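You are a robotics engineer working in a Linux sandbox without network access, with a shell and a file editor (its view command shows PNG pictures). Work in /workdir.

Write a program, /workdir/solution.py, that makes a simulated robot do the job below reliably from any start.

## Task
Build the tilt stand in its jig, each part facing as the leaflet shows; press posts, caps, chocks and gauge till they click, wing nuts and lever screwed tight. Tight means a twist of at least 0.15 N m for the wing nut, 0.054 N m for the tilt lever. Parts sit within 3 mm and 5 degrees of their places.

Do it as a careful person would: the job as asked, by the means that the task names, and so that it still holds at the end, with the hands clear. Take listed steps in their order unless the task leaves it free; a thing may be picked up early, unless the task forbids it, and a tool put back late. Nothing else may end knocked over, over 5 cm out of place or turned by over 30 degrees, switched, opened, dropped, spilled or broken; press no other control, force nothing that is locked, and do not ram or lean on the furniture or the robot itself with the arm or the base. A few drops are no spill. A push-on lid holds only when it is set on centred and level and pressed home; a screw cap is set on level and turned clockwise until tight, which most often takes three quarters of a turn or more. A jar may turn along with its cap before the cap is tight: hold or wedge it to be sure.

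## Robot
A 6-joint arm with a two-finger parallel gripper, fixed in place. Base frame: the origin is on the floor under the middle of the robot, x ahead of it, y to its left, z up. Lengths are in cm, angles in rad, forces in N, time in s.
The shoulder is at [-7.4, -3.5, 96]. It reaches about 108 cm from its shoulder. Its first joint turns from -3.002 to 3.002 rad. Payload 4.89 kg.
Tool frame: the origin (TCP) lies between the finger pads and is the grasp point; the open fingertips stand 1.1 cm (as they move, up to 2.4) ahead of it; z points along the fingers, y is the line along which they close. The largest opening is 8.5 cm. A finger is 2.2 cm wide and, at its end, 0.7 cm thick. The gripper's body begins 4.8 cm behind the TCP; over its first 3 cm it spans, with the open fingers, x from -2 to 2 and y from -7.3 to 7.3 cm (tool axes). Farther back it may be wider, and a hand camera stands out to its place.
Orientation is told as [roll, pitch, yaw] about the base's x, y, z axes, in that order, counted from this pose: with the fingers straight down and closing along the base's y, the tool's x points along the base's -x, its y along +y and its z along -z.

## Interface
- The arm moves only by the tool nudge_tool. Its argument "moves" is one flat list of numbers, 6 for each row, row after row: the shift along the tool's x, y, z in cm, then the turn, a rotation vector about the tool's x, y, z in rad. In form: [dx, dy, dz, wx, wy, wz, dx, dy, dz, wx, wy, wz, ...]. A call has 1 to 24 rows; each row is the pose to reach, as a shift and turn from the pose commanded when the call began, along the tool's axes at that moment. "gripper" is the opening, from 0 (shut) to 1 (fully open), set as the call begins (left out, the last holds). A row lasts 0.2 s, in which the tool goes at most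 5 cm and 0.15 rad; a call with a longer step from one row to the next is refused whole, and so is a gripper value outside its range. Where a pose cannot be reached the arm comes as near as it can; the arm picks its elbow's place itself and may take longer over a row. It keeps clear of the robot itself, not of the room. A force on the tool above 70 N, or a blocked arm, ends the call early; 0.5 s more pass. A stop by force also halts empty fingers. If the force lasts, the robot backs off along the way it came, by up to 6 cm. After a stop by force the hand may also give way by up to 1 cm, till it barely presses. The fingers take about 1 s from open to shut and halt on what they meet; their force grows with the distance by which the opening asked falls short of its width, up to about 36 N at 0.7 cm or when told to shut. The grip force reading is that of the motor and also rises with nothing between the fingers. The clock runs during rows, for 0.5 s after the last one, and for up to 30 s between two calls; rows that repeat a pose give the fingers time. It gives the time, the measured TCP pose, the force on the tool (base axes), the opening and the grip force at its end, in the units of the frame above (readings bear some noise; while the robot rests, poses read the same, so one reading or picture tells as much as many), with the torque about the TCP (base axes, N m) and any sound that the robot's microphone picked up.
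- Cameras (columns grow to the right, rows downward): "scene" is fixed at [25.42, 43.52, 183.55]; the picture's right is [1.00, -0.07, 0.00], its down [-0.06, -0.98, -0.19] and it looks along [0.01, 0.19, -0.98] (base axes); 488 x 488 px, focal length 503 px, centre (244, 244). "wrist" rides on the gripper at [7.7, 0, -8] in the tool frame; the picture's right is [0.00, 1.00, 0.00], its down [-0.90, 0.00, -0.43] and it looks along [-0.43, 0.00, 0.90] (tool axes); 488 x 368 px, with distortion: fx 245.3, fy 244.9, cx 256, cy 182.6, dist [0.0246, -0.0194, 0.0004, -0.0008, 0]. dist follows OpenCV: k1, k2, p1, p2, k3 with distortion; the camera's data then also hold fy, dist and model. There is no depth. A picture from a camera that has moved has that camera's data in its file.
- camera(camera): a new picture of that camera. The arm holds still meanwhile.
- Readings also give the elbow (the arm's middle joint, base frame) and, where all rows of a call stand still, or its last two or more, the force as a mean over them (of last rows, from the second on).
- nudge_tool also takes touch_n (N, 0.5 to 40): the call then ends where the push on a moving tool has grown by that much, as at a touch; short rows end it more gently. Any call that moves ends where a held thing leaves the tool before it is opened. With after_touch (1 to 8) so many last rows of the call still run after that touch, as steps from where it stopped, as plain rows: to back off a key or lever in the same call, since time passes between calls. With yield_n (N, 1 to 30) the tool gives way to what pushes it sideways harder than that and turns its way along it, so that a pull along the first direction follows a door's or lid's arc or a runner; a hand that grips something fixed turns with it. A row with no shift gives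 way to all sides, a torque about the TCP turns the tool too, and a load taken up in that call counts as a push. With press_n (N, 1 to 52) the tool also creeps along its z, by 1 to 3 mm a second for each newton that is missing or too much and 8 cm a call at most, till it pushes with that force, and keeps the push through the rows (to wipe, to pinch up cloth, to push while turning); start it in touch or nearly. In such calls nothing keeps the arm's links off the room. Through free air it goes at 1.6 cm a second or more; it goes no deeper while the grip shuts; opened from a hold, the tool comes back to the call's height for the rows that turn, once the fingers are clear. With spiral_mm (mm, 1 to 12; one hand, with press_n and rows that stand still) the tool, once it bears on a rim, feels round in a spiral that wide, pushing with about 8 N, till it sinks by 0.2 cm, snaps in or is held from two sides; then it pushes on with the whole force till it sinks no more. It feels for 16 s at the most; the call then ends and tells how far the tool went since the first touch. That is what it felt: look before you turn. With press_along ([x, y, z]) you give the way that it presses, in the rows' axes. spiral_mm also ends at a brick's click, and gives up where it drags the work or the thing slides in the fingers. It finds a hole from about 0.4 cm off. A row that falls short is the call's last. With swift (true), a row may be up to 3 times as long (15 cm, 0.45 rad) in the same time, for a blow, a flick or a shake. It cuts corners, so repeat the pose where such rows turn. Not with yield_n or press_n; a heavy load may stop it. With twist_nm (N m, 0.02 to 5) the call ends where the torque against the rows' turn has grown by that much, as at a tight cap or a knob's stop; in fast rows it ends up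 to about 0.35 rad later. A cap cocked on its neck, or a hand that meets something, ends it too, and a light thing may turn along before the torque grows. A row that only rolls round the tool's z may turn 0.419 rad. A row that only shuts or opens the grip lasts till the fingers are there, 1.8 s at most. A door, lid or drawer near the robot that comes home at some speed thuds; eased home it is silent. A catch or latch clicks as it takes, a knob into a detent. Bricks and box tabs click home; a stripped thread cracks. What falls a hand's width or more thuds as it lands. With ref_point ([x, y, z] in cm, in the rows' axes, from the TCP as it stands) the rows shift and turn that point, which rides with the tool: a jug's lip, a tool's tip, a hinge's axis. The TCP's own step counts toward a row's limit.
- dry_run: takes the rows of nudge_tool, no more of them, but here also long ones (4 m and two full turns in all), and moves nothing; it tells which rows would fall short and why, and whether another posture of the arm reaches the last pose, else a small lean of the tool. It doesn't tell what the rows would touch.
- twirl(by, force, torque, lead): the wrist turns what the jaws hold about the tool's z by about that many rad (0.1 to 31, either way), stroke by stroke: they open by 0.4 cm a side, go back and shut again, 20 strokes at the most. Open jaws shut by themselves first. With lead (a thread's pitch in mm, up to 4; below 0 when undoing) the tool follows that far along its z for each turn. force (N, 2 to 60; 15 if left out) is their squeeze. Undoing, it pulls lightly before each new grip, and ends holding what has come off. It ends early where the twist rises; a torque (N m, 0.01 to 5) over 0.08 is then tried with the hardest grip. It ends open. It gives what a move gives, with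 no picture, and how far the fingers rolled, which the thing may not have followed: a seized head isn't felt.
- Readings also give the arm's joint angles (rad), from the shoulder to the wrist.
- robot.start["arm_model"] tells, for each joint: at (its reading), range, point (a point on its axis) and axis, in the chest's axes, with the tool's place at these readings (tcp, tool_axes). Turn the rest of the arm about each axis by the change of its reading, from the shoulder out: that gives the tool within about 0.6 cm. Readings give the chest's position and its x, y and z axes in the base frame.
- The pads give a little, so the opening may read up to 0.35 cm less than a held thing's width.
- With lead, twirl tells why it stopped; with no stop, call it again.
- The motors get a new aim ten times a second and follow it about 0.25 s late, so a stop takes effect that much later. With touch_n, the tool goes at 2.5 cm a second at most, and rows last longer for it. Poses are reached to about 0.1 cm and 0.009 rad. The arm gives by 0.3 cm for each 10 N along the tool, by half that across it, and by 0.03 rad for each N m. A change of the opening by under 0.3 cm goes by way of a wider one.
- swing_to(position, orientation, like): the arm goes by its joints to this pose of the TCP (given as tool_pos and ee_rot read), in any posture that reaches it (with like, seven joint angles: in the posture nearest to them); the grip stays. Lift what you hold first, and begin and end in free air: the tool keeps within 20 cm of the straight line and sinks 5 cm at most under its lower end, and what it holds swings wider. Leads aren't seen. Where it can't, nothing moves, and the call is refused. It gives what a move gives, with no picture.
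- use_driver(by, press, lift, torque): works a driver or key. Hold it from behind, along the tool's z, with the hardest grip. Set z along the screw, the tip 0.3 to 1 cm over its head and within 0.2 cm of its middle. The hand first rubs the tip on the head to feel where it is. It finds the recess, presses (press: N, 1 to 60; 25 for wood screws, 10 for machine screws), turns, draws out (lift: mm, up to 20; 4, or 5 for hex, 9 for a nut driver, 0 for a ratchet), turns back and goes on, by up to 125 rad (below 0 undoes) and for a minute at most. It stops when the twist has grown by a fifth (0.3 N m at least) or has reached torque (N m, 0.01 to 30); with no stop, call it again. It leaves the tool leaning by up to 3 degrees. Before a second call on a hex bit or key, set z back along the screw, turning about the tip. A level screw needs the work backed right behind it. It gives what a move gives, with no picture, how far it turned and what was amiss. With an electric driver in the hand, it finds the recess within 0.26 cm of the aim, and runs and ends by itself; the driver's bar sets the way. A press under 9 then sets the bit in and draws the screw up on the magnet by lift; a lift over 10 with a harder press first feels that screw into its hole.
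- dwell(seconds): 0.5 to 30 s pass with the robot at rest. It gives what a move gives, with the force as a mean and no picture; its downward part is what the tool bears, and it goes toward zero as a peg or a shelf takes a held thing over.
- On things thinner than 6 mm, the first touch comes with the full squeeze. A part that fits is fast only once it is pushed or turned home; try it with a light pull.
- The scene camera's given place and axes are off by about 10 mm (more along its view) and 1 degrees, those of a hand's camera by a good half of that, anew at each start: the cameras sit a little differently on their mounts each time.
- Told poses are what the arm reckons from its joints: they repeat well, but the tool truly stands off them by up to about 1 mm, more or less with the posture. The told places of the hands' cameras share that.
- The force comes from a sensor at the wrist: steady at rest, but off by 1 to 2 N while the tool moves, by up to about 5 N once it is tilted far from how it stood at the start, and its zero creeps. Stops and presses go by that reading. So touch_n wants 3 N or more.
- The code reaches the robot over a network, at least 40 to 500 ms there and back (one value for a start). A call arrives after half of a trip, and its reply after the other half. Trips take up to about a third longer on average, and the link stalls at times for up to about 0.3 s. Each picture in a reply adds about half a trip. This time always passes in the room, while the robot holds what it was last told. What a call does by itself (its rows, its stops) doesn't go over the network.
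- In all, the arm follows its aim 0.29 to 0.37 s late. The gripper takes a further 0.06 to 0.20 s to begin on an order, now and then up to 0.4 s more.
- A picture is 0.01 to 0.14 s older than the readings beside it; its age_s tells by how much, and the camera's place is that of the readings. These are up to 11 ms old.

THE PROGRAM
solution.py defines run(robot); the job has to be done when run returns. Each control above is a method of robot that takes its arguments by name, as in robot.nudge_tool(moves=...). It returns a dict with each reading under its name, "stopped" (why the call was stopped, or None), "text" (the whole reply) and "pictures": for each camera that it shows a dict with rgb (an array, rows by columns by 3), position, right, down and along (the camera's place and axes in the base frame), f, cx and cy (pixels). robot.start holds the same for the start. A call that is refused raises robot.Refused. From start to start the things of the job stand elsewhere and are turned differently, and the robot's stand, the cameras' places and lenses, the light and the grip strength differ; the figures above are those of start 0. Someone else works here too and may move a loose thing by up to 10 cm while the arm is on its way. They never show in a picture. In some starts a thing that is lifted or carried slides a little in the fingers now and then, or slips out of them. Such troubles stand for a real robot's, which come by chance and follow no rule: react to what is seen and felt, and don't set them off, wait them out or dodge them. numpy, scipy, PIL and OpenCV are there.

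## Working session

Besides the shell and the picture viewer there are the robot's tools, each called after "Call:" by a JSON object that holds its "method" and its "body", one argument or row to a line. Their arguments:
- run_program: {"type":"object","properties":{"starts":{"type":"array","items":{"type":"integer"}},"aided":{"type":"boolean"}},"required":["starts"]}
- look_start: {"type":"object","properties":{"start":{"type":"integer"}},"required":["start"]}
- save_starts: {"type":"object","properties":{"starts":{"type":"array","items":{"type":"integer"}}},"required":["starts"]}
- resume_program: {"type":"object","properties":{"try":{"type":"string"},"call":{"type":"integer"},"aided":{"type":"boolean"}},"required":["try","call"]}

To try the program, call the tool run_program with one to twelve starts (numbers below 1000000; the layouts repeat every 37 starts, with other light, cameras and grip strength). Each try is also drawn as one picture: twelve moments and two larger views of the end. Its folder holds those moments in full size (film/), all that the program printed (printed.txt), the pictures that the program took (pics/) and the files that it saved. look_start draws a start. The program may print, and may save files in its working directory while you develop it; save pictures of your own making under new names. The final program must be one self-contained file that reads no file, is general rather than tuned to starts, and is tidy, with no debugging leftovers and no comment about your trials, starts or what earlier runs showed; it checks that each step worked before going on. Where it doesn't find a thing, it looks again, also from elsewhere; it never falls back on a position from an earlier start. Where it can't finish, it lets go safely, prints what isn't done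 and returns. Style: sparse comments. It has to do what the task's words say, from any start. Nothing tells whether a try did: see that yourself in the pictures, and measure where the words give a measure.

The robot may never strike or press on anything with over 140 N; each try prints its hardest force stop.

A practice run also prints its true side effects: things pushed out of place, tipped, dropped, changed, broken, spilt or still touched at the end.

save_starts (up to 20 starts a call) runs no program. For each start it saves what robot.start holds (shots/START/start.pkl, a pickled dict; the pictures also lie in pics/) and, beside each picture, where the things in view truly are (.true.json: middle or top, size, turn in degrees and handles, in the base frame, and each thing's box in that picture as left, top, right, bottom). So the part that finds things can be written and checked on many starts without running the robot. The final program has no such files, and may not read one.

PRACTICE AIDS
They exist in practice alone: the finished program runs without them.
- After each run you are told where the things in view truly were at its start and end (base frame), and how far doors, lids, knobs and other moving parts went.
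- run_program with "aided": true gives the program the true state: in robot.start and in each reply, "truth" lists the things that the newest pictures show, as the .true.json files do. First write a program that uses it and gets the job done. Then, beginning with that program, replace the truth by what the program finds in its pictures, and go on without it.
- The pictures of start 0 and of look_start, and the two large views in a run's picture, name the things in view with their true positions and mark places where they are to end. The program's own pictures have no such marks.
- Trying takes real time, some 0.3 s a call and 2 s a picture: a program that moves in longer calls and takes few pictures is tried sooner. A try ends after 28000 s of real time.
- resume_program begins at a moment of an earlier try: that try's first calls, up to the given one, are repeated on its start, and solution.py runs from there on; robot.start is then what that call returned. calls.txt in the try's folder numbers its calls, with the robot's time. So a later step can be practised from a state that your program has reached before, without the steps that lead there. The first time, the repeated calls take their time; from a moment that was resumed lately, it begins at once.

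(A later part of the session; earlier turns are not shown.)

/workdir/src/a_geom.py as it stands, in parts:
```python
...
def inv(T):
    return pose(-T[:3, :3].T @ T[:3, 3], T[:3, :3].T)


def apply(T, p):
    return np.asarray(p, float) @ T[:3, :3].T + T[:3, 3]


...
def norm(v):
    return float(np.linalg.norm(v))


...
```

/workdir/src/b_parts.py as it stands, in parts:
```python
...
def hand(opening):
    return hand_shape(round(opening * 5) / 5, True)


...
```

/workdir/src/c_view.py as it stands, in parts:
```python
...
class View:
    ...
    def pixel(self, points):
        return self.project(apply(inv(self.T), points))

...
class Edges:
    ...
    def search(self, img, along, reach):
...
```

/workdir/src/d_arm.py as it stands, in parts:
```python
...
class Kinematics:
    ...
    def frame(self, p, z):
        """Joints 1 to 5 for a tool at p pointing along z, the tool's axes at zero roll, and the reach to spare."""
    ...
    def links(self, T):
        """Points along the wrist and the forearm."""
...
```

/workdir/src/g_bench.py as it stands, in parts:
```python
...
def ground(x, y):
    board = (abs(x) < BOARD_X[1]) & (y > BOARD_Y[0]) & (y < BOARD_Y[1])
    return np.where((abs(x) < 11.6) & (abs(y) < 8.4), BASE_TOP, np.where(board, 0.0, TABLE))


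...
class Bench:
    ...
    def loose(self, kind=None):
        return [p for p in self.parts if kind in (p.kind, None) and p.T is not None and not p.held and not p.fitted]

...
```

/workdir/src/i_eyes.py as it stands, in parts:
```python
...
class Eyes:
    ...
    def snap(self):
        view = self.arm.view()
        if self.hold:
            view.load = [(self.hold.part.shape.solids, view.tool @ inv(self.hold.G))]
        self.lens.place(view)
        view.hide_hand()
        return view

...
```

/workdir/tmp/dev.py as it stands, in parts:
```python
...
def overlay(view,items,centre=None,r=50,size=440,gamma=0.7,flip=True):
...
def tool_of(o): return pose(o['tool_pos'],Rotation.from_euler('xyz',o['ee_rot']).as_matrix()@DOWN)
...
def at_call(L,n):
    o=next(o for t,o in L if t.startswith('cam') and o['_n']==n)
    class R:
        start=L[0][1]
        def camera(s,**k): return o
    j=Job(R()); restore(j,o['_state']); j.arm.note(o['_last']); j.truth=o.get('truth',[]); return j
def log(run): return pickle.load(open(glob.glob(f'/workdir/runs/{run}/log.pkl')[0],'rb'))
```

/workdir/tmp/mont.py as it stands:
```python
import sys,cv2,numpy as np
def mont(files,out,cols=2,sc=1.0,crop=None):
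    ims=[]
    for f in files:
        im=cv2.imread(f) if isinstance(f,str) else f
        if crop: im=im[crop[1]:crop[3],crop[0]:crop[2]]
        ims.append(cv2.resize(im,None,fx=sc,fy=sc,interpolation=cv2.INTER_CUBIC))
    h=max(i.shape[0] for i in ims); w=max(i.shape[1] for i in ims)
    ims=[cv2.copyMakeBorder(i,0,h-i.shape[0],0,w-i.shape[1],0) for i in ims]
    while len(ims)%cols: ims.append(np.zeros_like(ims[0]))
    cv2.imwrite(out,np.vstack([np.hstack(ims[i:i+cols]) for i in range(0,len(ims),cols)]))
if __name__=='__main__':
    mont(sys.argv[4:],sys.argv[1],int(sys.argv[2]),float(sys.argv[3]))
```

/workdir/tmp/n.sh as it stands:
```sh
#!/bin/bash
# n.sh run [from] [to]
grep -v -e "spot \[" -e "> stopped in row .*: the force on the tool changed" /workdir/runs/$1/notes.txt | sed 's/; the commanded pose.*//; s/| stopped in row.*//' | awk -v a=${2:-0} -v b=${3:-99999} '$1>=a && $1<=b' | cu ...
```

```bash
cd /workdir && for s in 3 14 23 33 7 18 10; do echo == $s; W=130 tmp/n.sh 014_start$s | grep -v -e "last look" -e " grip " -e " host " -e " feel " -e "stroke" -e tighten -e "heard: snap $" -e SITS -e "plan True" -e "down 0 -\?0\.[01]" -e "inspect [upwlcn][pohel].* 9 .* 0\(\.00[0-9]\)\?$" -e "inspect post" -e twist; done | cut -d' ' -f1,3-
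```

```text
==
29 sound True 0.178 [0.071 0.778 0.5]
168 inspect cap 92 0.84 0.382 [-2.509 -13.36 0.586] 1.581
189 down 0 0.538 0.6 [1.556 0.707 2] [0.036 -0.037]
190 press 12 0.509 [1.089 -0.693 9.67] 0
191 press 20 0.488 [0.396 -2.376 18.57] 0
198 down 1 0.601 0.6 [1.414 0.99 2.2] [-0.033 -0.004]
199 press 12 0.581 [0.608 -0.891 9.89] 0
200 press 20 0.562 [0.311 -2.432 18.23] 0
207 down 2 0.621 0.6 [1.344 0.778 2.2] [0.029 0.036]
208    > the tool went since the first touch: [-0.14, 0.01, -0.01]
208 spiral 0.58 [0.622 0.566 8.97] [-0.028 -0.035]
209 press 12 0.56 [1.492 -0.516 11.45] 0
210 press 20 0.538 [0.686 0.247 18.13] 0
217 down 3 0.59 0.6 [1.768 1.485 2.4] [-0.02 -0.002]
218    > the tool went since the first touch: [-0.17, 0.0, -0.02]
218 spiral 0.559 [0.785 0.686 9.04] [-0.14 -0.108]
219 press 12 0.547 [1.775 -0.234 10.98] 0
220 press 20 0.528 [1.633 0.191 17.99] 0
226 set down -0.2 [-1.202 0.495 -1.8]
235 inspect cap 104 0.85 0.224 [-20.192 7.037 0.621] 1.627
235 plan False 3.58 4.78 4.78 value -1.701 slant 0.318 1.089 G [-2.311 0 1.683] to [-22.137 6.057 0.151] 0.22
251 set down 0.413 [2.758 0.919 5.2]
259 inspect cap 93 0.77 0.144 [-22.462 6.195 0.676] 1.571
263 pick failed 1.389 -0.553 [3.677 1.414 5.2]
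270 inspect cap 97 0.88 0.045 [-22.447 6.204 0.609] 1.603
270 plan False 3.58 4.78 4.78 value -1.695 slant 0.294 1.089 G [-2.311 0 1.683] to [-22.137 6.057 0.151] 0.22
281 set down -0.064 [2.687 0.99 5.2]
289 inspect cap 90 0.76 0.813 [-22.204 6.074 0.677] 3.141
289 plan False 1.38 2.58 2.58 value -0.93 slant 0.523 1.047 G [0 -1.305 -1.61] to [-21.374 6.259 1.79] 1.571
306 set down -0.199 [-3.465 1.203 -0.1]
314 inspect cap 86 0.92 0.539 [-21.958 5.988 1.677] 1.575
314 plan False 1.38 2.58 2.58 value -0.491 slant 0.789 0.565 G [0 -1.612 2.262] to [-22.057 5.863 0.391] 0.22
325 set down -0.015 [2.192 1.06 0.8]
333 inspect cap 80 0.88 0.24 [-22.01 6.032 0.545] 1.56
337 pick failed 1.094 -0.446 [3.253 1.272 5]
344 inspect cap 104 0.89 0.02 [-2.438 -13.344 0.572] 0.02
372 inspect cap 92 0.89 0.04 [-22.032 6.032 0.572] 0.027
380 inspect cap -15 0.22 0
386 inspect cap 89 0.86 0.529 [-15.476 13.265 0.578] 0.012
445 inspect chock 146 0.77 9 [-38.202 -10.669 -1.012] 0.011
473 inspect gauge 116 0.87 1 [-33.997 14.105 1.361] 0.016
521 down 0 0.366 1.06 [0 0.283 1.1] [0.004 -0.041]
522 started 0.247 [-0.071 -0.071 2.6] [0.028 -0.028 0.03]
534    > stopped in row 5: the torque grew by the amount asked
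575 STRIP lever [0.23 0.17 0.24 0.28 0.19 0.11 0.34 0.24 0.17 0.24 0.25 0.19 0.14 0.3 0.23 0.15 0.24 0.26 0.16 0.13 0.32 0.23
==
29 sound True 0.016 [-0.299 0.301 1.1]
76 down 0 2.17 2.15 [-0.099 0.4 1] [0.069 0.061]
83 down 1 0.095 2.15 [-0.5 0.001 1] [-0.051 -0.01]
139 down 0 0.971 0.97 [-1 -0.298 0.6] [-0.016 0.064]
140 press 12 0.201 [-0.832 -0.969 4.27] 0
141    > heard: snap
141 press 20 0.071 [-2.335 -3.066 15.79] 1
159    > stopped in row 4: the held thing left the tool
160 LOST platform 0 [20.156 3.242 13.224]
190 down 0 -0.252 1 [0.401 0.399 0.5] [-0.032 0.055]
205 inspect platform 761 0.8 9 [0.688 -1.629 7.134] 0.075
231 inspect cap 108 0.86 0.534 [-23.189 9.11 0.678] 0
259 inspect cap 89 0.78 0.619 [-12.474 -14.764 -0.192] 0.66
259 plan False 1.38 2.58 2.58 value -0.589 slant 0.529 0.131 G [0 -0.307 2.979] to [-18 -10 0] 0
275 set down -0.022 [-0.4 -0.199 0.7]
283 inspect cap 110 0.9 0.169 [-18.081 -10.035 0.619] 0.015
329 down 0 0 0.65 [-0 -0.3 1.1] [0.028 0.045]
365 inspect gauge 97 0.89 0.891 [-38.485 -10.848 -0.381] 0.016
392 plan False 2.22 3.42 3.42 value -0.124 slant 0.262 0.262 G [0 -0.328 6.825] to [-18 6 0] 0
407 set down -0.012 [0.599 -0.601 0.3]
433 down 0 0.403 1.06 [0.401 0.499 0.9] [0.03 -0.075]
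434 started 0.262 [0.3 -0.2 4.3] [-0.02 0 0.02]
446    > stopped in row 5: the torque grew by the amount asked
==
29 sound True 0.068 [0 0.2 0.4]
156 down 0 0.837 1 [0.899 -1.1 -2.1] [-0.029 0.015]
161 down 1 0.75 1 [0.799 -2.1 -2.2] [0.013 0.012]
168 down 2 0.167 1 [0.6 -1 -1.9] [0.023 0.075]
177 inspect cap 124 0.91 0.043 [-21.107 -3.894 0.68] 0
207 inspect cap 113 0.9 0.266 [-15.085 13.191 0.679] 0
283 inspect gauge 83 0.79 0.693 [-39.07 1.438 0.09] 1.571
283 plan False 1.98 3.18 3.18 value -0.437 slant 0.655 0.916 G [-1.756 0 2.798] to [-30 2 0] 0
301 set down 0.061 [1.6 0.699 0]
309 inspect gauge 147 0.87 0.888 [-30.025 1.997 1.473] 0
357 down 0 0.391 1.06 [1.2 -0.501 0.3] [0.01 0.041]
358 started 0.21 [1.4 -0.301 2.7] [-0.02 0.06 -0.02]
370    > stopped in row 7: the torque grew by the amount asked
412 STRIP lever [0.34 0.21 0.17 0.26 0.32 0.19 0.14 0.37 0.28 0.16 0.31 0.31 0.22 0.17 0.33 0.25 0.15 0.3 0.29 0.21 0.15 0.37
442    > heard: pop, pop, thud 
443 LOST lever 0 [-0.596 0.743 18.094]
==
29 sound True -0.015 [-0 -0.424 0.2]
62 inspect upright 372 0.85 9 [-38.199 -3.101 2.278] 0.216
163 inspect cap 108 0.92 0.502 [-14.385 -2.486 0.677] 0
186 inspect cap 95 0.87 0.24 [1.623 11.22 0.676] 0
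239 inspect chock 140 0.76 9 [-10.235 -15.086 -0.998] 1.571
239 plan False 3.5 4.7 4.7 value -1.302 slant 0 1.151 G [1.993 -0 1.65] to [-18 -3.643 0.326] 0.42
257 set down -0.016 [0 0.141 -0.4]
292 inspect gauge 135 0.81 0.1 [-37.894 -11.17 -0.81] 1.57
299 pick failed 0.159 -0.126 [2.899 0.209 -0.7]
306 inspect gauge 132 0.8 0.094 [-37.897 -11.177 -0.807] 1.57
310 pick failed 0.266 -0.125 [3.465 -0.216 -0.6]
317 inspect gauge 133 0.79 0.162 [-37.9 -11.156 -0.809] 1.57
322 pick failed 0.267 -0.078 [2.899 -0.074 -0.7]
329 inspect gauge 130 0.8 0.276 [-37.901 -11.168 -0.808] 1.572
329 plan False 3.78 4.98 4.98 value -0.714 slant 0.786 0.785 G [0 1.809 2.693] to [-30 2 0] 0
345 set down -0.026 [1.131 -0.284 -0.2]
353 inspect gauge 141 0.84 1 [-30.007 1.995 1.466] 0
353 gone washer [-25.829 -3.792 1.082] 48.53 136.133
395 down 0 0.494 1.06 [0.424 0.141 0.3] [-0.007 0.063]
396 started 0.415 [1.415 0.988 3.3] [-0.177 0.135 0.01]
408    > stopped in row 7: the torque grew by the amount asked
==
29 sound True 0.01 [-0 0.283 0.3]
57 down 0 2.124 2.15 [-0.566 -0.142 0] [0.037 0.055]
64 down 1 2.137 2.15 [-0.424 -0.283 -0.1] [0.04 0.052]
71 down 2 0.085 2.15 [0.283 -0.141 0.8] [-0.004 -0.037]
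180 down 0 0.92 1 [0.07 0.636 -1.2] [0.016 0.052]
187 down 1 0.108 1 [-0.424 0.141 -1.2] [-0.039 0.033]
196 inspect cap 92 0.72 0.394 [-23.45 -16.756 -1.056] 3.074
196 plan False 1.38 2.58 2.58 value -0.951 slant 0.406 1.178 G [0 -0.962 -1.672] to [-18 -9.322 1.79] 1.571
214 set down -0.033 [2.475 -0.494 0.8]
222 inspect cap 103 0.81 0.16 [-39.504 -5.699 -1.124] 0
250 inspect cap 87 0.87 0.442 [-18.024 -9.965 1.788] 1.571
327 inspect gauge 150 0.86 0.709 [-32.221 14.594 1.464] 0
375 down 0 0.436 1.06 [-0 0.283 0.6] [-0.011 0.018]
376 started 0.296 [0.212 0.354 3.2] [0.035 -0.021 -0.01]
388    > stopped in row 6: the torque grew by the amount asked
==
29 sound True 0.054 [0.3 0.5 0.5]
132 down 0 0.948 0.97 [0 -0.9 0.3] [-0.037 0.003]
133    > heard: snap
133 press 12 0.088 [-0.64 -2.27 5.83] 1
157    > stopped in row 4: the held thing left the tool
158 LOST platform 0 [19.814 2.91 14.154]
188 down 0 0.784 1 [1.7 0 -1] [-0.031 0.045]
195 down 1 -0.248 1 [1.3 1.7 0.5] [-0.003 -0.085]
204 inspect cap 109 0.88 0.524 [-11.796 14.712 0.682] 0
230 inspect cap 108 0.88 0.574 [-19.484 15.216 0.681] 0
247    > heard: snap
247 press 12 -0.053 [-0.09 -1.6 9.18] 1
265 pick failed -0.002 -0.005 [-0.07 0.11 0.61]
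302 inspect chock -239 0.09 0
338 inspect gauge 142 0.84 0.709 [-3.488 16.011 1.47] 0
353 down 0 0.367 0.68 [0.3 -1 0.1] [-0.006 0.023]
354    > heard: snap
354 press 12 -0.103 [-0.71 -2.68 9.11] 1
364 inspect lever 108 0.77 9 [37.45 -7.137 -0.828] 1.465
364 plan False 0.78 1.48 2.98 value -4.703 slant 0.581 1.178 G [2.099 1.212 3.854] to [-18 -8 0] 0
376 set down 0.054 [-0.1 -2.9 4.2]
403 down 0 0.501 1.06 [-0.2 -0.4 0.9] [-0.003 -0.022]
404 started 0.33 [0.7 -0.1 2.6] [0.14 0.17 0]
416    > stopped in row 6: the torque grew by the amount asked
==
29 sound True 0.014 [0.283 -0.141 0.6]
85 down 0 2.16 2.15 [-0 -0.99 1.4] [-0.017 0.036]
92 down 1 0.139 2.15 [-0.354 -0.495 1.2] [-0.028 0.013]
151 inspect platform 598 0.79 9 [26.509 7.014 1.984] 0.236
179 inspect cap 104 0.9 0.456 [1.196 13.199 0.677] 0
208 inspect cap 106 0.92 0.549 [-28.383 11.321 0.611] 0.015
257 inspect chock 178 0.88 9 [-38.083 -7.796 -1.012] 3.14
257 plan False 1.6 2.8 2.8 value -0.74 slant 0.522 1.047 G [0 1.106 -1.316] to [-30.875 2 1.75] 1.571
273 set down -0.19 [0.778 0.212 2.5]
281 inspect chock 110 0.84 9 [-29.974 2.043 1.748] 1.571
281 plan False 1.6 2.8 2.8 value -0.669 slant 0.785 0.565 G [0 1.585 2.185] to [-30 1.809 0.382] 0.22
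297 set down 0.264 [-0.354 -0.636 1.7]
332 inspect gauge 131 0.86 1 [-2.587 -11.599 1.464] 0
384 down 0 0.352 1.06 [0.212 -0.212 1.9] [0.076 0.04]
385 started 0.223 [0.071 -0.778 1.6] [-0.042 -0.226 -0.01]
397    > stopped in row 7: the torque grew by the amount asked
```

```bash
cd /workdir && W=140 tmp/n.sh 014_start3 168 186;  W=140 tmp/n.sh 014_start14 145 225; W=140 tmp/n.sh 014_start18 148 160; cat > tmp/t.py <<'E'
exec(open('/workdir/tmp/dev.py').read())
say=show
ims=[]
for run,ns,kind in (('014_start3',(164,166,168),'cap'),('014_start3',(231,233,235),'cap'),('014_start0',(323,325,327),'gauge')):
    L=log(run); row=[]
    for n in ns:
        j=at_call(L,n); v=j.snap(); 
        p=min((p for p in j.bench.loose(kind)),key=lambda p:norm(v.pixel(p.centre)-v.c))
        row.append(overlay(v,[],p.centre,45,300,0.55))
    t=min((t for t in j.truth if kind in t['name']),key=lambda t:norm(apply(inv(j.arm.frame),t['centre'])-p.centre)); print(t,j.arm.frame[2,3])
    ims.append(np.hstack(row))
cv2.imwrite('tmp/a.png',np.vstack(ims))
E
python3 tmp/t.py
```

```text
168 t278 inspect cap 92 0.84 0.382 [-2.509 -13.36 0.586] 1.581
168 t278 plan True 3.58 4.78 4.78 value -2.492 slant 1.189 0.39 G [-1.467 0 2.102] to [-8.791 0.123 6.567] 0.004
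170 t283 last look [-0.004 0.038 0.061 0.005 0.002 -0] 39 78
181 t298 grip cap 3.58 3.6 0.07 -0.031 [-1.358 0.792 -3.65]
184 t306 feel 42 0.75 [-0.068 0.026 0.012 -0.005 0.028 0.001]
184 t306 host [-0.132 -0.074 -0.044 -0.001 0 0.01] 210 290
145 t228 SITS right post [-0.06 0.062 0 0.002 -0.002 -0] 41 53
151 t237 inspect platform 617 0.76 9 [21.307 8.896 2.265] 0.001
151 t237 plan True 0.62 2.82 2.82 value -1.122 slant 0.13 0.131 G [-0.316 -7.2 3.543] to [0 0 5.8] 0
153 t241 last look [-0.029 0.036 -0.025 -0.001 0.002 0.001] 276 368
157 t247 grip platform 0.62 0.81 -0.026 0.01 [0.06 -0.2 -0.19]
159 t250    > stopped in row 4: the held thing left the tool
160 t252 LOST platform 0 [20.156 3.242 13.224]
173 t270 inspect platform 578 0.76 9 [21.247 8.132 2.265] 0.002
173 t270 plan True 0.62 2.82 2.82 value -0.978 slant 0.002 0 G [0 -7.2 3.445] to [0 0 5.8] 0
175 t275 last look [0.018 -0.009 -0.002 -0.001 -0.001 -0.002] 316 397
182 t285 grip platform 0.62 0.81 0.018 0.003 [-0.37 0.201 0.03]
185 t290 feel 104 0.63 [0.042 -0.039 -0.868 -0.032 -0.006 -0]
185 t290 host [-0.037 -0.078 0.2 0.001 -0.002 0.001] 127 145
190 t299 down 0 -0.252 1 [0.401 0.399 0.5] [-0.032 0.055]
193 t302 SITS platform [-0.065 -0.011 0.021 -0.006 0.012 0.005] 199 390
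199 t309 SITS platform [-0.07 -0.007 0.314 0.008 0.023 0.005] 876 1620
205 t316 inspect platform 761 0.8 9 [0.688 -1.629 7.134] 0.075
205 t316 plan True 0.57 1.77 1.77 value 0.377 slant 0.075 0 G [-0 4.905 3.564] to [0 0 5.8] 0
207 t322 last look [-0.011 0.022 0.061 0.001 -0.003 0.001] 345 418
214 t332 grip platform 0.57 0.59 -0.017 -0.022 [-0.391 -0.429 0.28]
217 t336 feel 124 0.7 [0.027 -0.003 -0.018 -0 0.002 -0.002]
217 t336 host [-0.041 0.026 0.053 -0 0 0] 159 168
222 t344 down 0 0.136 1 [-0.3 -0.1 -1.8] [0.037 0.08]
225 t346 SITS platform [-0.022 0.078 0.198 -0.002 -0.002 0.002] 277 355
155 t245 grip platform 0.62 0.8 -0.038 0.011 [0.27 0.07 0.26]
157 t248    > stopped in row 4: the held thing left the tool
158 t249 LOST platform 0 [19.814 2.91 14.154]
{'name': 'bearing cap', 'centre': [59.8, 15.3, 76.5], 'size': [1.4, 3.6, 1.4], 'yaw': -67.0, 'tilt': 0, 'foot_top_z': [75.8, 77.2]} 75.81597402546798
{'name': 'bearing cap', 'centre': [61.7, 42.2, 76.5], 'size': [1.4, 3.6, 1.4], 'yaw': -64.0, 'tilt': 0, 'foot_top_z': [75.8, 77.2]} 75.81597402546798
{'name': 'angle gauge', 'centre': [24.3, 56.5, 75.5], 'size': [3.8, 2.0, 3.0], 'yaw': 172.0, 'tilt': 0, 'foot_top_z': [74.0, 77.0]} 75.84584183438362
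```

View /workdir/tmp/a.png

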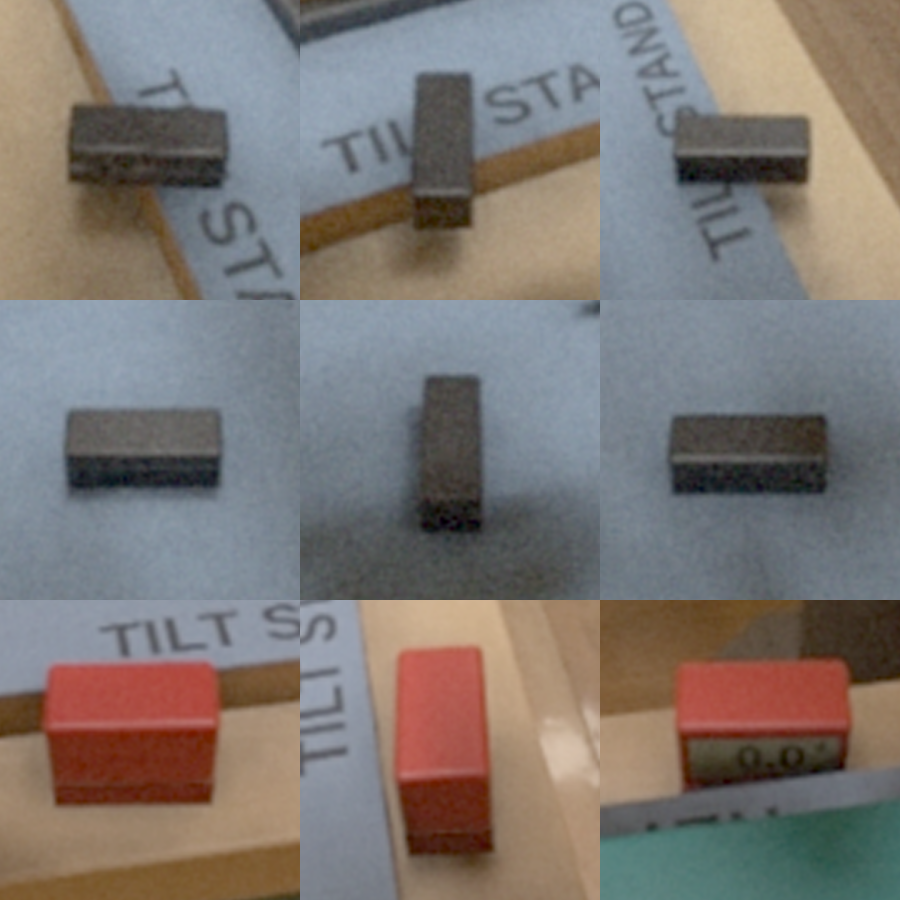

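```bash
cd /workdir && W=140 tmp/n.sh 014_start33 290 335; cat > tmp/t.py <<'E'
exec(open('/workdir/tmp/dev.py').read())
say=show
L=log('014_start33'); j=at_call(L,292); F=j.arm.frame
for t,o in L[1:]:
    if 293<=o['_n']<=340 and 'tool_pos' in o and not t.startswith('cam') and ('touch_n' in o['_kw']):
        T=inv(F)@tool_of(o); print(o['_n'],T[:3,3],T[:3,2],'F',T[:3,:3].T@F[:3,:3].T@o['force'],'M',T[:3,:3].T@F[:3,:3].T@o['torque'],'washer',apply(inv(T),[[-25.8,-3.8,1.2],[-25.8,-10,1.2]]).round(1).tolist(),'low',(apply(T,hand(4.98).corners)[:,2]-ground(*apply(T,hand(4.98).corners)[:,:2].T)).min().round(2), j.arm.kin.links(T)[:,2].round(1))
    if 286<=o['_n']<=353 and t.startswith('cam'): print('  ',o['_n'],[apply(inv(F),x['centre']).round(1).tolist() for x in o['truth'] if 'washer' in x['name']])
ims=[]
for run,nss in (('014_start7',(196,250)),('014_start3',(289,314)),('014_start14',(259,283))):
    L=log(run); row=[]
    for n0 in nss:
      for n in (n0-4,n0-2,n0):
        j=at_call(L,n); v=j.snap(); 
        p=min((p for p in j.bench.loose('cap')),key=lambda p:norm(v.pixel(p.centre)-v.c))
        row.append(overlay(v,[],p.centre,36,220,0.5))
      t=min((t for t in j.truth if 'cap' in t['name']),key=lambda t:norm(apply(inv(j.arm.frame),t['centre'])-p.centre)); print(t.get('tilt'))
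    ims.append(np.hstack(row))
cv2.imwrite('tmp/a.png',np.vstack(ims))
E
python3 tmp/t.py
```

```text
292 t492 inspect gauge 135 0.81 0.1 [-37.894 -11.17 -0.81] 1.57
292 t492 plan True 3.78 4.98 4.98 value -3.192 slant 1.177 0.396 G [0 2.163 3.275] to [0.064 -7.169 6.777] 0.006
294 t496 last look [-0 -0.013 0.018 -0.008 0.006 0] 89 99
299 t503 pick failed 0.159 -0.126 [2.899 0.209 -0.7]
306 t513 inspect gauge 132 0.8 0.094 [-37.897 -11.177 -0.807] 1.57
306 t513 plan True 3.78 4.98 4.98 value -3.193 slant 1.178 0.396 G [0 2.163 3.275] to [0.064 -7.169 6.777] 0.006
308 t517 last look [0.024 -0.029 0.026 -0.007 0.006 -0] 90 100
310 t521 pick failed 0.266 -0.125 [3.465 -0.216 -0.6]
317 t530 inspect gauge 133 0.79 0.162 [-37.9 -11.156 -0.809] 1.57
317 t530 plan True 3.78 4.98 4.98 value -3.195 slant 1.178 0.396 G [0 2.163 3.275] to [0.064 -7.169 6.777] 0.006
319 t535 last look [-0.004 -0.026 0.004 -0.005 0.013 0] 90 99
322 t540 pick failed 0.267 -0.078 [2.899 -0.074 -0.7]
329 t550 inspect gauge 130 0.8 0.276 [-37.901 -11.168 -0.808] 1.572
329 t550 plan False 3.78 4.98 4.98 value -0.714 slant 0.786 0.785 G [0 1.809 2.693] to [-30 2 0] 0
331 t554 last look [-0.019 0.013 0.03 0.01 0.009 0.002] 95 109
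   286 [[-25.8, -9.9, 1.0], [-25.7, -3.7, 1.0]]
   288 [[-25.8, -9.9, 1.0], [-25.7, -3.7, 1.0]]
   290 [[-25.8, -9.9, 1.0], [-25.7, -3.7, 1.0]]
   292 [[-25.8, -9.9, 1.0], [-25.7, -3.7, 1.0]]
   294 [[-25.8, -9.9, 1.0], [-25.7, -3.7, 1.0]]
299 [-36.539  -9.897   1.563] [-0.693 -0.604 -0.393] F [-1.564 -1.741 -1.861] M [-0.306  0.287 -0.109] washer [[-5.1, -2.4, -11.0], [-3.5, -7.1, -7.2]] low 0.46 [ 9.1 11.9 19.9 21.7 19.9 19.9 28.  36. ]
   302 [[-25.8, -9.9, 1.0], [-26.6, -3.5, 0.8]]
   304 [[-25.8, -9.9, 1.0], [-26.6, -3.5, 0.8]]
   306 [[-25.8, -9.9, 1.0], [-26.6, -3.5, 0.8]]
   308 [[-25.8, -9.9, 1.0], [-26.6, -3.5, 0.8]]
310 [-36.546  -9.947   1.643] [-0.698 -0.6   -0.39 ] F [-1.51  -2.43  -2.055] M [-0.399  0.276 -0.092] washer [[-5.1, -2.4, -11.0], [-3.5, -7.1, -7.3]] low 0.5 [ 9.1 11.9 20.  21.7 20.  20.  28.  36. ]
   313 [[-25.8, -9.9, 1.0], [-26.5, -3.4, 0.8]]
   315 [[-25.8, -9.9, 1.0], [-26.5, -3.4, 0.8]]
   317 [[-25.8, -9.9, 1.0], [-26.5, -3.4, 0.8]]
   319 [[-25.8, -9.9, 1.0], [-26.5, -3.4, 0.8]]
322 [-36.588  -9.975   1.623] [-0.697 -0.602 -0.39 ] F [-1.492 -1.943 -1.703] M [-0.339  0.268 -0.085] washer [[-5.2, -2.4, -11.1], [-3.6, -7.1, -7.3]] low 0.52 [ 9.1 11.8 19.9 21.7 19.9 19.9 28.  36. ]
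   325 [[-25.8, -9.9, 1.0], [-26.4, -3.3, 0.8]]
   327 [[-25.8, -9.9, 1.0], [-26.4, -3.3, 0.8]]
   329 [[-25.8, -9.9, 1.0], [-26.4, -3.3, 0.8]]
   331 [[-25.8, -9.9, 1.0], [-26.4, -3.3, 0.8]]
334 [-38.839 -11.995   0.953] [ 0.543  0.467 -0.697] F [ 0.805  0.718 -0.828] M [ 0.021 -0.151  0.008] washer [[-10.8, -2.3, 10.7], [-8.0, -7.0, 7.8]] low 0.24 [14.3 19.2 16.  15.6 16.  16.  25.6 35.3]
   343 [[-25.8, -9.9, 1.0], [-26.4, -3.3, 0.8]]
   349 [[-25.8, -9.9, 1.0], [-26.4, -3.3, 0.8]]
   351 [[-25.8, -9.9, 1.0], [-26.4, -3.3, 0.8]]
   353 [[-25.8, -9.9, 1.0], [-26.4, -3.3, 0.8]]
180
90
180
90
38
0
```

View /workdir/tmp/a.png

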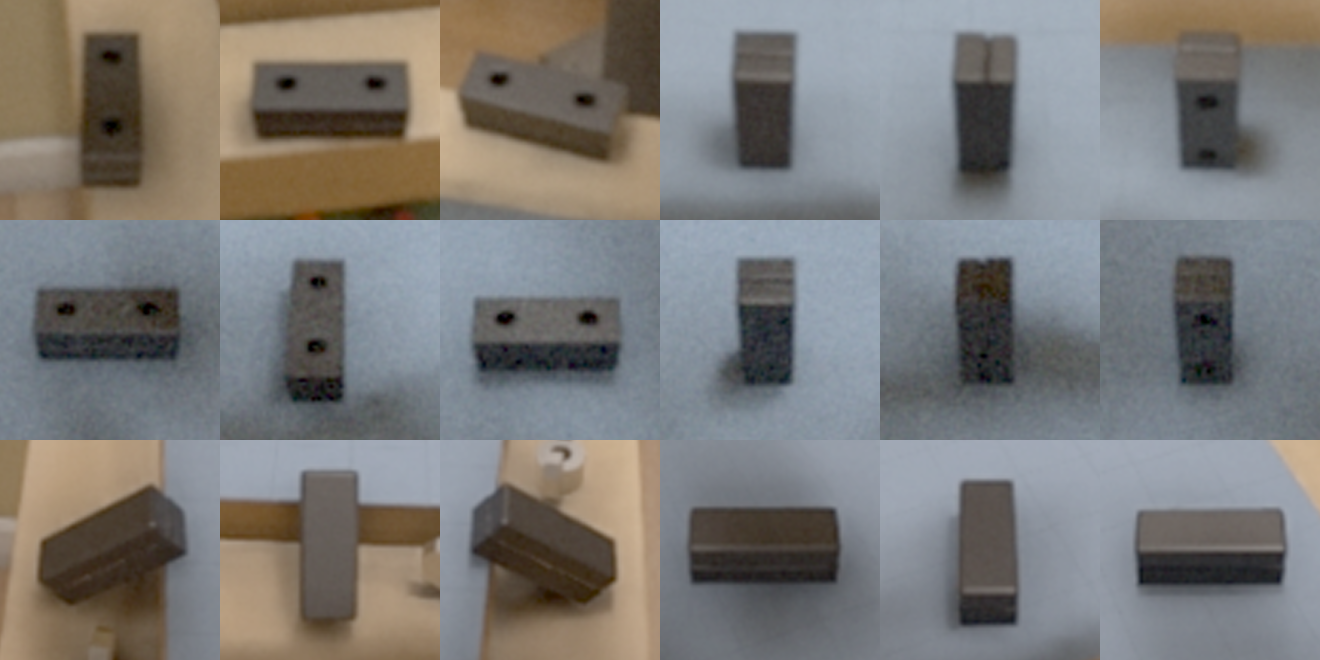

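```bash
cd /workdir && cat > tmp/t.py <<'E'
exec(open('/workdir/tmp/dev.py').read())
L=log('014_start33'); j=at_call(L,292); F=j.arm.frame
for t,o in L[1:]:
    if 291<=o['_n']<=301 and not t.startswith('cam'):
        T=inv(F)@tool_of(o); print(o['_n'],o['clock'],T[:3,3],T[:3,2],round(o['opening'],1),'F',F[:3,:3].T@o['force'],'M',T[:3,:3].T@F[:3,:3].T@o['torque'],o['stopped'] and o['stopped'][:40],{k:(v if k!='moves' else len(v)//6) for k,v in o['_kw'].items()})
print(j.arm.kin.hand)
import os; print(sorted(os.listdir('runs/014_start33/film')))
E
python3 tmp/t.py; python3 - <<'E'
import cv2,glob
f=sorted(glob.glob('/workdir/runs/014_start33/film/*.png')); im=cv2.imread(f[8]); print(im.shape,f[8])
E
```

```text
291 492.3 [-39.915 -12.885   8.023] [ 0.167  0.14  -0.976] 8.5 F [0.    0.283 0.4  ] M [ 0.002  0.03  -0.001] None {'moves': 8, 'swift': True, 'gripper': 1.0}
293 495.7 [-36.517  -9.933   4.883] [-0.698 -0.602 -0.386] 5.0 F [ 2.545 -0.568 -0.7  ] M [-0.343  0.224 -0.067] None {'moves': 7, 'swift': True, 'gripper': 0.5858823529411764}
295 497.3 [-36.503 -10.046   4.383] [-0.698 -0.602 -0.386] 5.0 F [ 3.324  0.491 -0.1  ] M [-0.298  0.222 -0.064] None {'moves': 2}
296 498.5 [-36.574  -9.919   4.393] [-0.695 -0.603 -0.392] 5.0 F [2.829 0.421 0.1  ] M [-0.253  0.164 -0.086] None {'moves': 2}
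297 499.7 [-36.51  -10.025   4.273] [-0.695 -0.603 -0.392] 5.0 F [ 2.476  1.058 -0.7  ] M [-0.167  0.302 -0.09 ] None {'moves': 2}
298 500.9 [-36.617 -10.032   4.383] [-0.698 -0.599 -0.392] 5.0 F [ 3.394  0.138 -0.6  ] M [-0.361  0.283 -0.075] None {'moves': 2}
299 503.4 [-36.539  -9.897   1.563] [-0.693 -0.604 -0.393] 5.0 F [ 2.899  0.209 -0.7  ] M [-0.306  0.287 -0.109] stopped in row 8: the force on the tool  {'moves': 8, 'touch_n': 5}
300 505.0 [-36.532  -9.904   4.083] [-0.695 -0.604 -0.391] 5.0 F [ 3.111 -0.145 -0.5  ] M [-0.381  0.248 -0.081] None {'moves': 4}
301 507.3 [-39.787 -12.857   8.083] [ 0.162  0.14  -0.977] 8.5 F [-0.707 -0.282  0.2  ] M [ 0.008 -0.09   0.019] None {'moves': 7, 'swift': True, 'gripper': 1.0}
24.204019952272823
['00_0s.png', '01_21s.png', '02_75s.png', '03_104s.png', '04_134s.png', '05_170s.png', '06_238s.png', '07_301s.png', '08_378s.png', '09_472s.png', '10_648s.png', '11_726s.png']
(400, 640, 3) /workdir/runs/014_start33/film/08_378s.png
```

View /workdir/runs/014_start33/film.png

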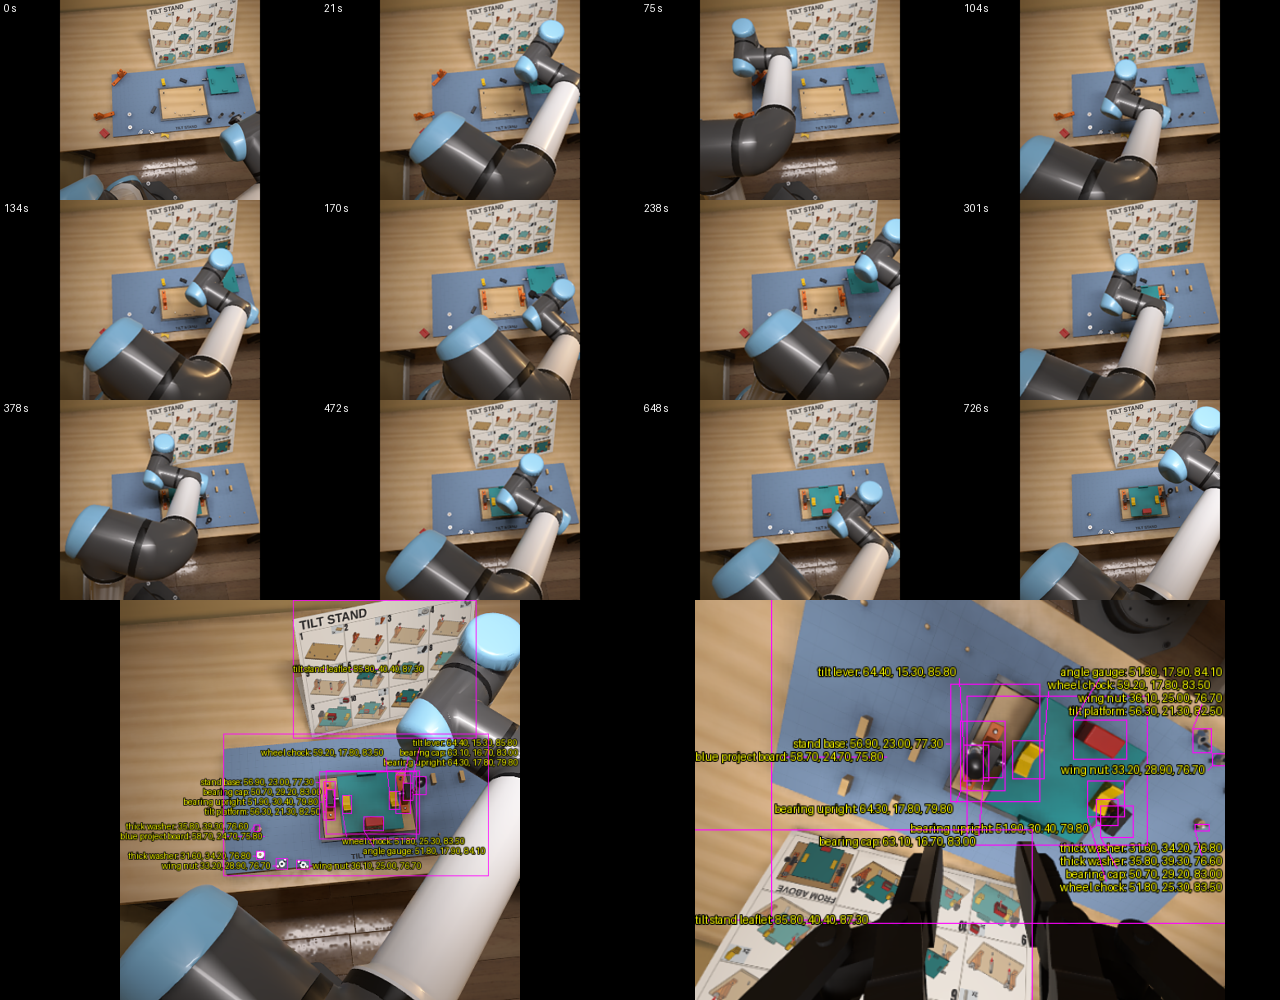

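```bash
cd /workdir && for s in 14 33 7 18 10; do echo == $s; grep -e stroke -e tighten -e twist runs/014_start$s/notes.txt | awk '{ if ($3=="stroke") printf "s%s(%s h%s %s) ",$4,$6,$7,$NF; else if ($3=="tighten") printf "%s:%s ",$4,$NF; else print $0}' | tr -d ']'; done; for s in 4 30; do echo == $s; grep -e stroke -e tighten -e twist runs/014_start$s/notes.txt | awk '{ if ($3=="stroke") printf "s%s(%s h%s %s) ",$4,$6,$7,$NF; else if ($3=="tighten") printf "%s:%s ",$4,$NF; else print $0}' | tr -d ']'; done; cat > tmp/stat.py <<'E'
import sys,glob,re,numpy as np,collections
np.set_printoptions(precision=3,suppress=True,linewidth=170)
D=collections.defaultdict(list)
for f in sorted(sum((glob.glob(f'/workdir/runs/{a}*/notes.txt') for a in sys.argv[1:]),[])):
    down=None
    for l in open(f):
        m=re.search(r' down \d (\S+)',l)
        if m: down=float(m[1])
        m=re.search(r' (press \d+|stroke \d+ \w+ \S+) (\S+)',l)
        if m: down=float(m[2])
        m=re.search(r'SITS (.*) \[(.*)\] (\d+) (\d+)',l)
        if m: D[m[1]].append([*map(float,m[2].split()[:5]),int(m[3])/max(1,int(m[4])),down])
for k,v in D.items(): v=np.array(v); print(f'{k:15}',len(v),np.median(v,0),v.std(0)[:3],'minshare',v[:,5].min().round(2))
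E
python3 tmp/stat.py 014
```

```text
== 14
s0(2.943 h-0.008 0.01) s1(2.947 h-0.038 0.03) s2(2.944 h-0.138 0.02) s3(-1.778 h-0.138 -0.03) -1.712:0.06 -1.648:0.07 -1.579:0.08 -1.506:0.09 452 t723 twist [0.09 0.05 0.05 [0 -0.01 -0.02 0
-1.438:0.09 455 t727 twist [0.09 0.08 0.08 [0 -0.01 -0.02 0
== 33
s0(2.941 h0.175 0) s1(2.943 h0.074 0) s2(2.942 h0.024 0) s3(-1.545 h-0.006 -0.07) -1.478:0.06 -1.408:0.05 -1.339:0.07 -1.273:0.07 -1.2:0.11 415 t720 twist [0.11 0.08 0.07 [-0.02 -0.01 -0.02 -0.02
== 7
s0(2.946 h0.126 -0.02) s1(2.946 h0.056 0) s2(2.948 h-0.054 -0.01) s3(-1.723 h-0.044 -0.06) -1.661:0.04 -1.591:0.06 -1.517:0.06 -1.448:0.07 394 t627 twist [0.07 0.06 0.05 [-0.02 -0.02 -0.02 -0.03
-1.383:0.2 397 t630 twist [0.2 0.18 0.16 [-0.02 -0.02 -0.02 -0.03
== 18
s0(2.939 h0.07 -0) s1(2.945 h-0.02 0.01) s2(2.938 h-0.09 0.03) s3(-1.581 h-0.106 -0.05) -1.52:0.09 -1.448:0.09 -1.376:0.1 421 t661 twist [0.1 0.08 0.06 [-0 0.01 0 -0
-1.305:0.11 424 t664 twist [0.11 0.1 0.1 [-0 0.01 0 -0
== 10
s0(2.956 h0.123 -0.02) s1(2.949 h0.002 -0.02) s2(2.951 h-0.107 0) s3(-1.597 h-0.099 -0.05) -1.538:0.03 -1.464:0.08 -1.396:0.09 402 t668 twist [0.09 0.08 0.07 [0 -0.01 -0.02 -0
-1.325:0.08 -1.257:0.23 406 t674 twist [0.23 0.21 0.19 [0 -0.01 -0.02 -0
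== 4
s0(2.951 h0.384 0.04) s1(2.95 h0.255 0.04) s2(2.951 h0.175 0.04) s3(2.946 h0.135 0.02) s4(2.946 h0.015 0.04) s5(-2.821 h0.005 -0.09) -2.772:0.1 -2.702:0.11 -2.637:0.14 -2.565:0.17 -2.494:0.23 -2.431:0.25 181 t414 twist [0.25 0.21 0.15 [0 0.03 0.01 0.03 0.01 0.02
-2.36:0.3 184 t419 twist [0.3 0.23 0.19 [0 0.03 0.01 0.03 0.01 0.02
== 30
s0(2.95 h0.33 0.05) s1(2.942 h0.24 0.04) s2(2.946 h0.12 0.05) s3(2.941 h0.02 0.06) s4(2.947 h-0.05 0.06) s5(-2.661 h-0.06 -0.16) -2.619:0.17 -2.553:0.21 -2.479:0.26 -2.413:0.3 236 t453 twist [0.3 0.2 0.17 [0.02 0.04 0.04 0.04 0.06 0.04
-2.345:0.33 239 t457 twist [0.33 0.25 0.2 [0.02 0.04 0.04 0.04 0.06 0.04
s0(2.94 h0.266 0.07) s1(2.942 h0.186 0.07) s2(2.943 h0.106 0.06) s3(2.945 h-0.004 0.07) s4(2.946 h-0.054 0.07) s5(-2.623 h-0.114 -0.14) -2.595:0.21 -2.529:0.25 -2.455:0.31 291 t589 twist [0.31 0.22 0.19 [0.04 0.04 0.03 0.04 0.05 0.05
-2.388:0.34 294 t593 twist [0.34 0.24 0.19 [0.04 0.04 0.03 0.04 0.05 0.05
-2.32:0.35 297 t597 twist [0.35 0.27 0.22 [0.04 0.04 0.03 0.04 0.05 0.05
left upright    10 [0.031 0.021 0.109 0.001 0.    0.816 0.105] [0.025 0.043 0.044] minshare 0.78
right upright   10 [-0.052  0.026  0.121  0.002  0.001  0.796  0.104] [0.044 0.018 0.044] minshare 0.77
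left post       8 [-0.003  0.004 -0.005  0.    -0.001  0.702  0.024] [0.034 0.025 0.02 ] minshare 0.67
right post      8 [-0.027  0.035  0.003  0.001 -0.002  0.724  0.089] [0.034 0.043 0.03 ] minshare 0.59
platform        10 [ 0.026  0.047  0.175 -0.003 -0.001  0.787  0.104] [0.073 0.04  0.069] minshare 0.51
left cap        8 [-0.001  0.017 -0.018  0.     0.     0.854 -0.029] [0.035 0.038 0.069] minshare 0.82
right cap       8 [ 0.038  0.017 -0.031  0.     0.     0.856 -0.028] [0.05  0.052 0.03 ] minshare 0.82
left chock      8 [ 0.018 -0.023  0.034  0.002  0.     0.719  0.009] [0.063 0.032 0.033] minshare 0.57
right chock     8 [ 0.014 -0.03   0.02   0.001  0.     0.733  0.022] [0.062 0.048 0.042] minshare 0.6
gauge           8 [ 0.013 -0.01   0.034  0.     0.001  0.771  0.032] [0.041 0.065 0.028] minshare 0.74
lever           8 [ 0.03   0.077 -0.084 -0.001 -0.002  0.803 -0.122] [0.119 0.121 0.09 ] minshare 0.62
left washer     2 [-0.001  0.011  0.108 -0.001  0.     0.705 -0.056] [0.02  0.007 0.018] minshare 0.66
right washer    2 [ 0.046  0.005  0.144 -0.001 -0.001  0.727 -0.001] [0.014 0.066 0.014] minshare 0.71
left wing nut   3 [ 0.025  0.018 -0.064 -0.001  0.     0.453  0.005] [0.028 0.005 0.099] minshare 0.41
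right wing nut  1 [-0.035 -0.037  0.128 -0.001  0.001  0.796 -0.114] [0. 0. 0.] minshare 0.8
```

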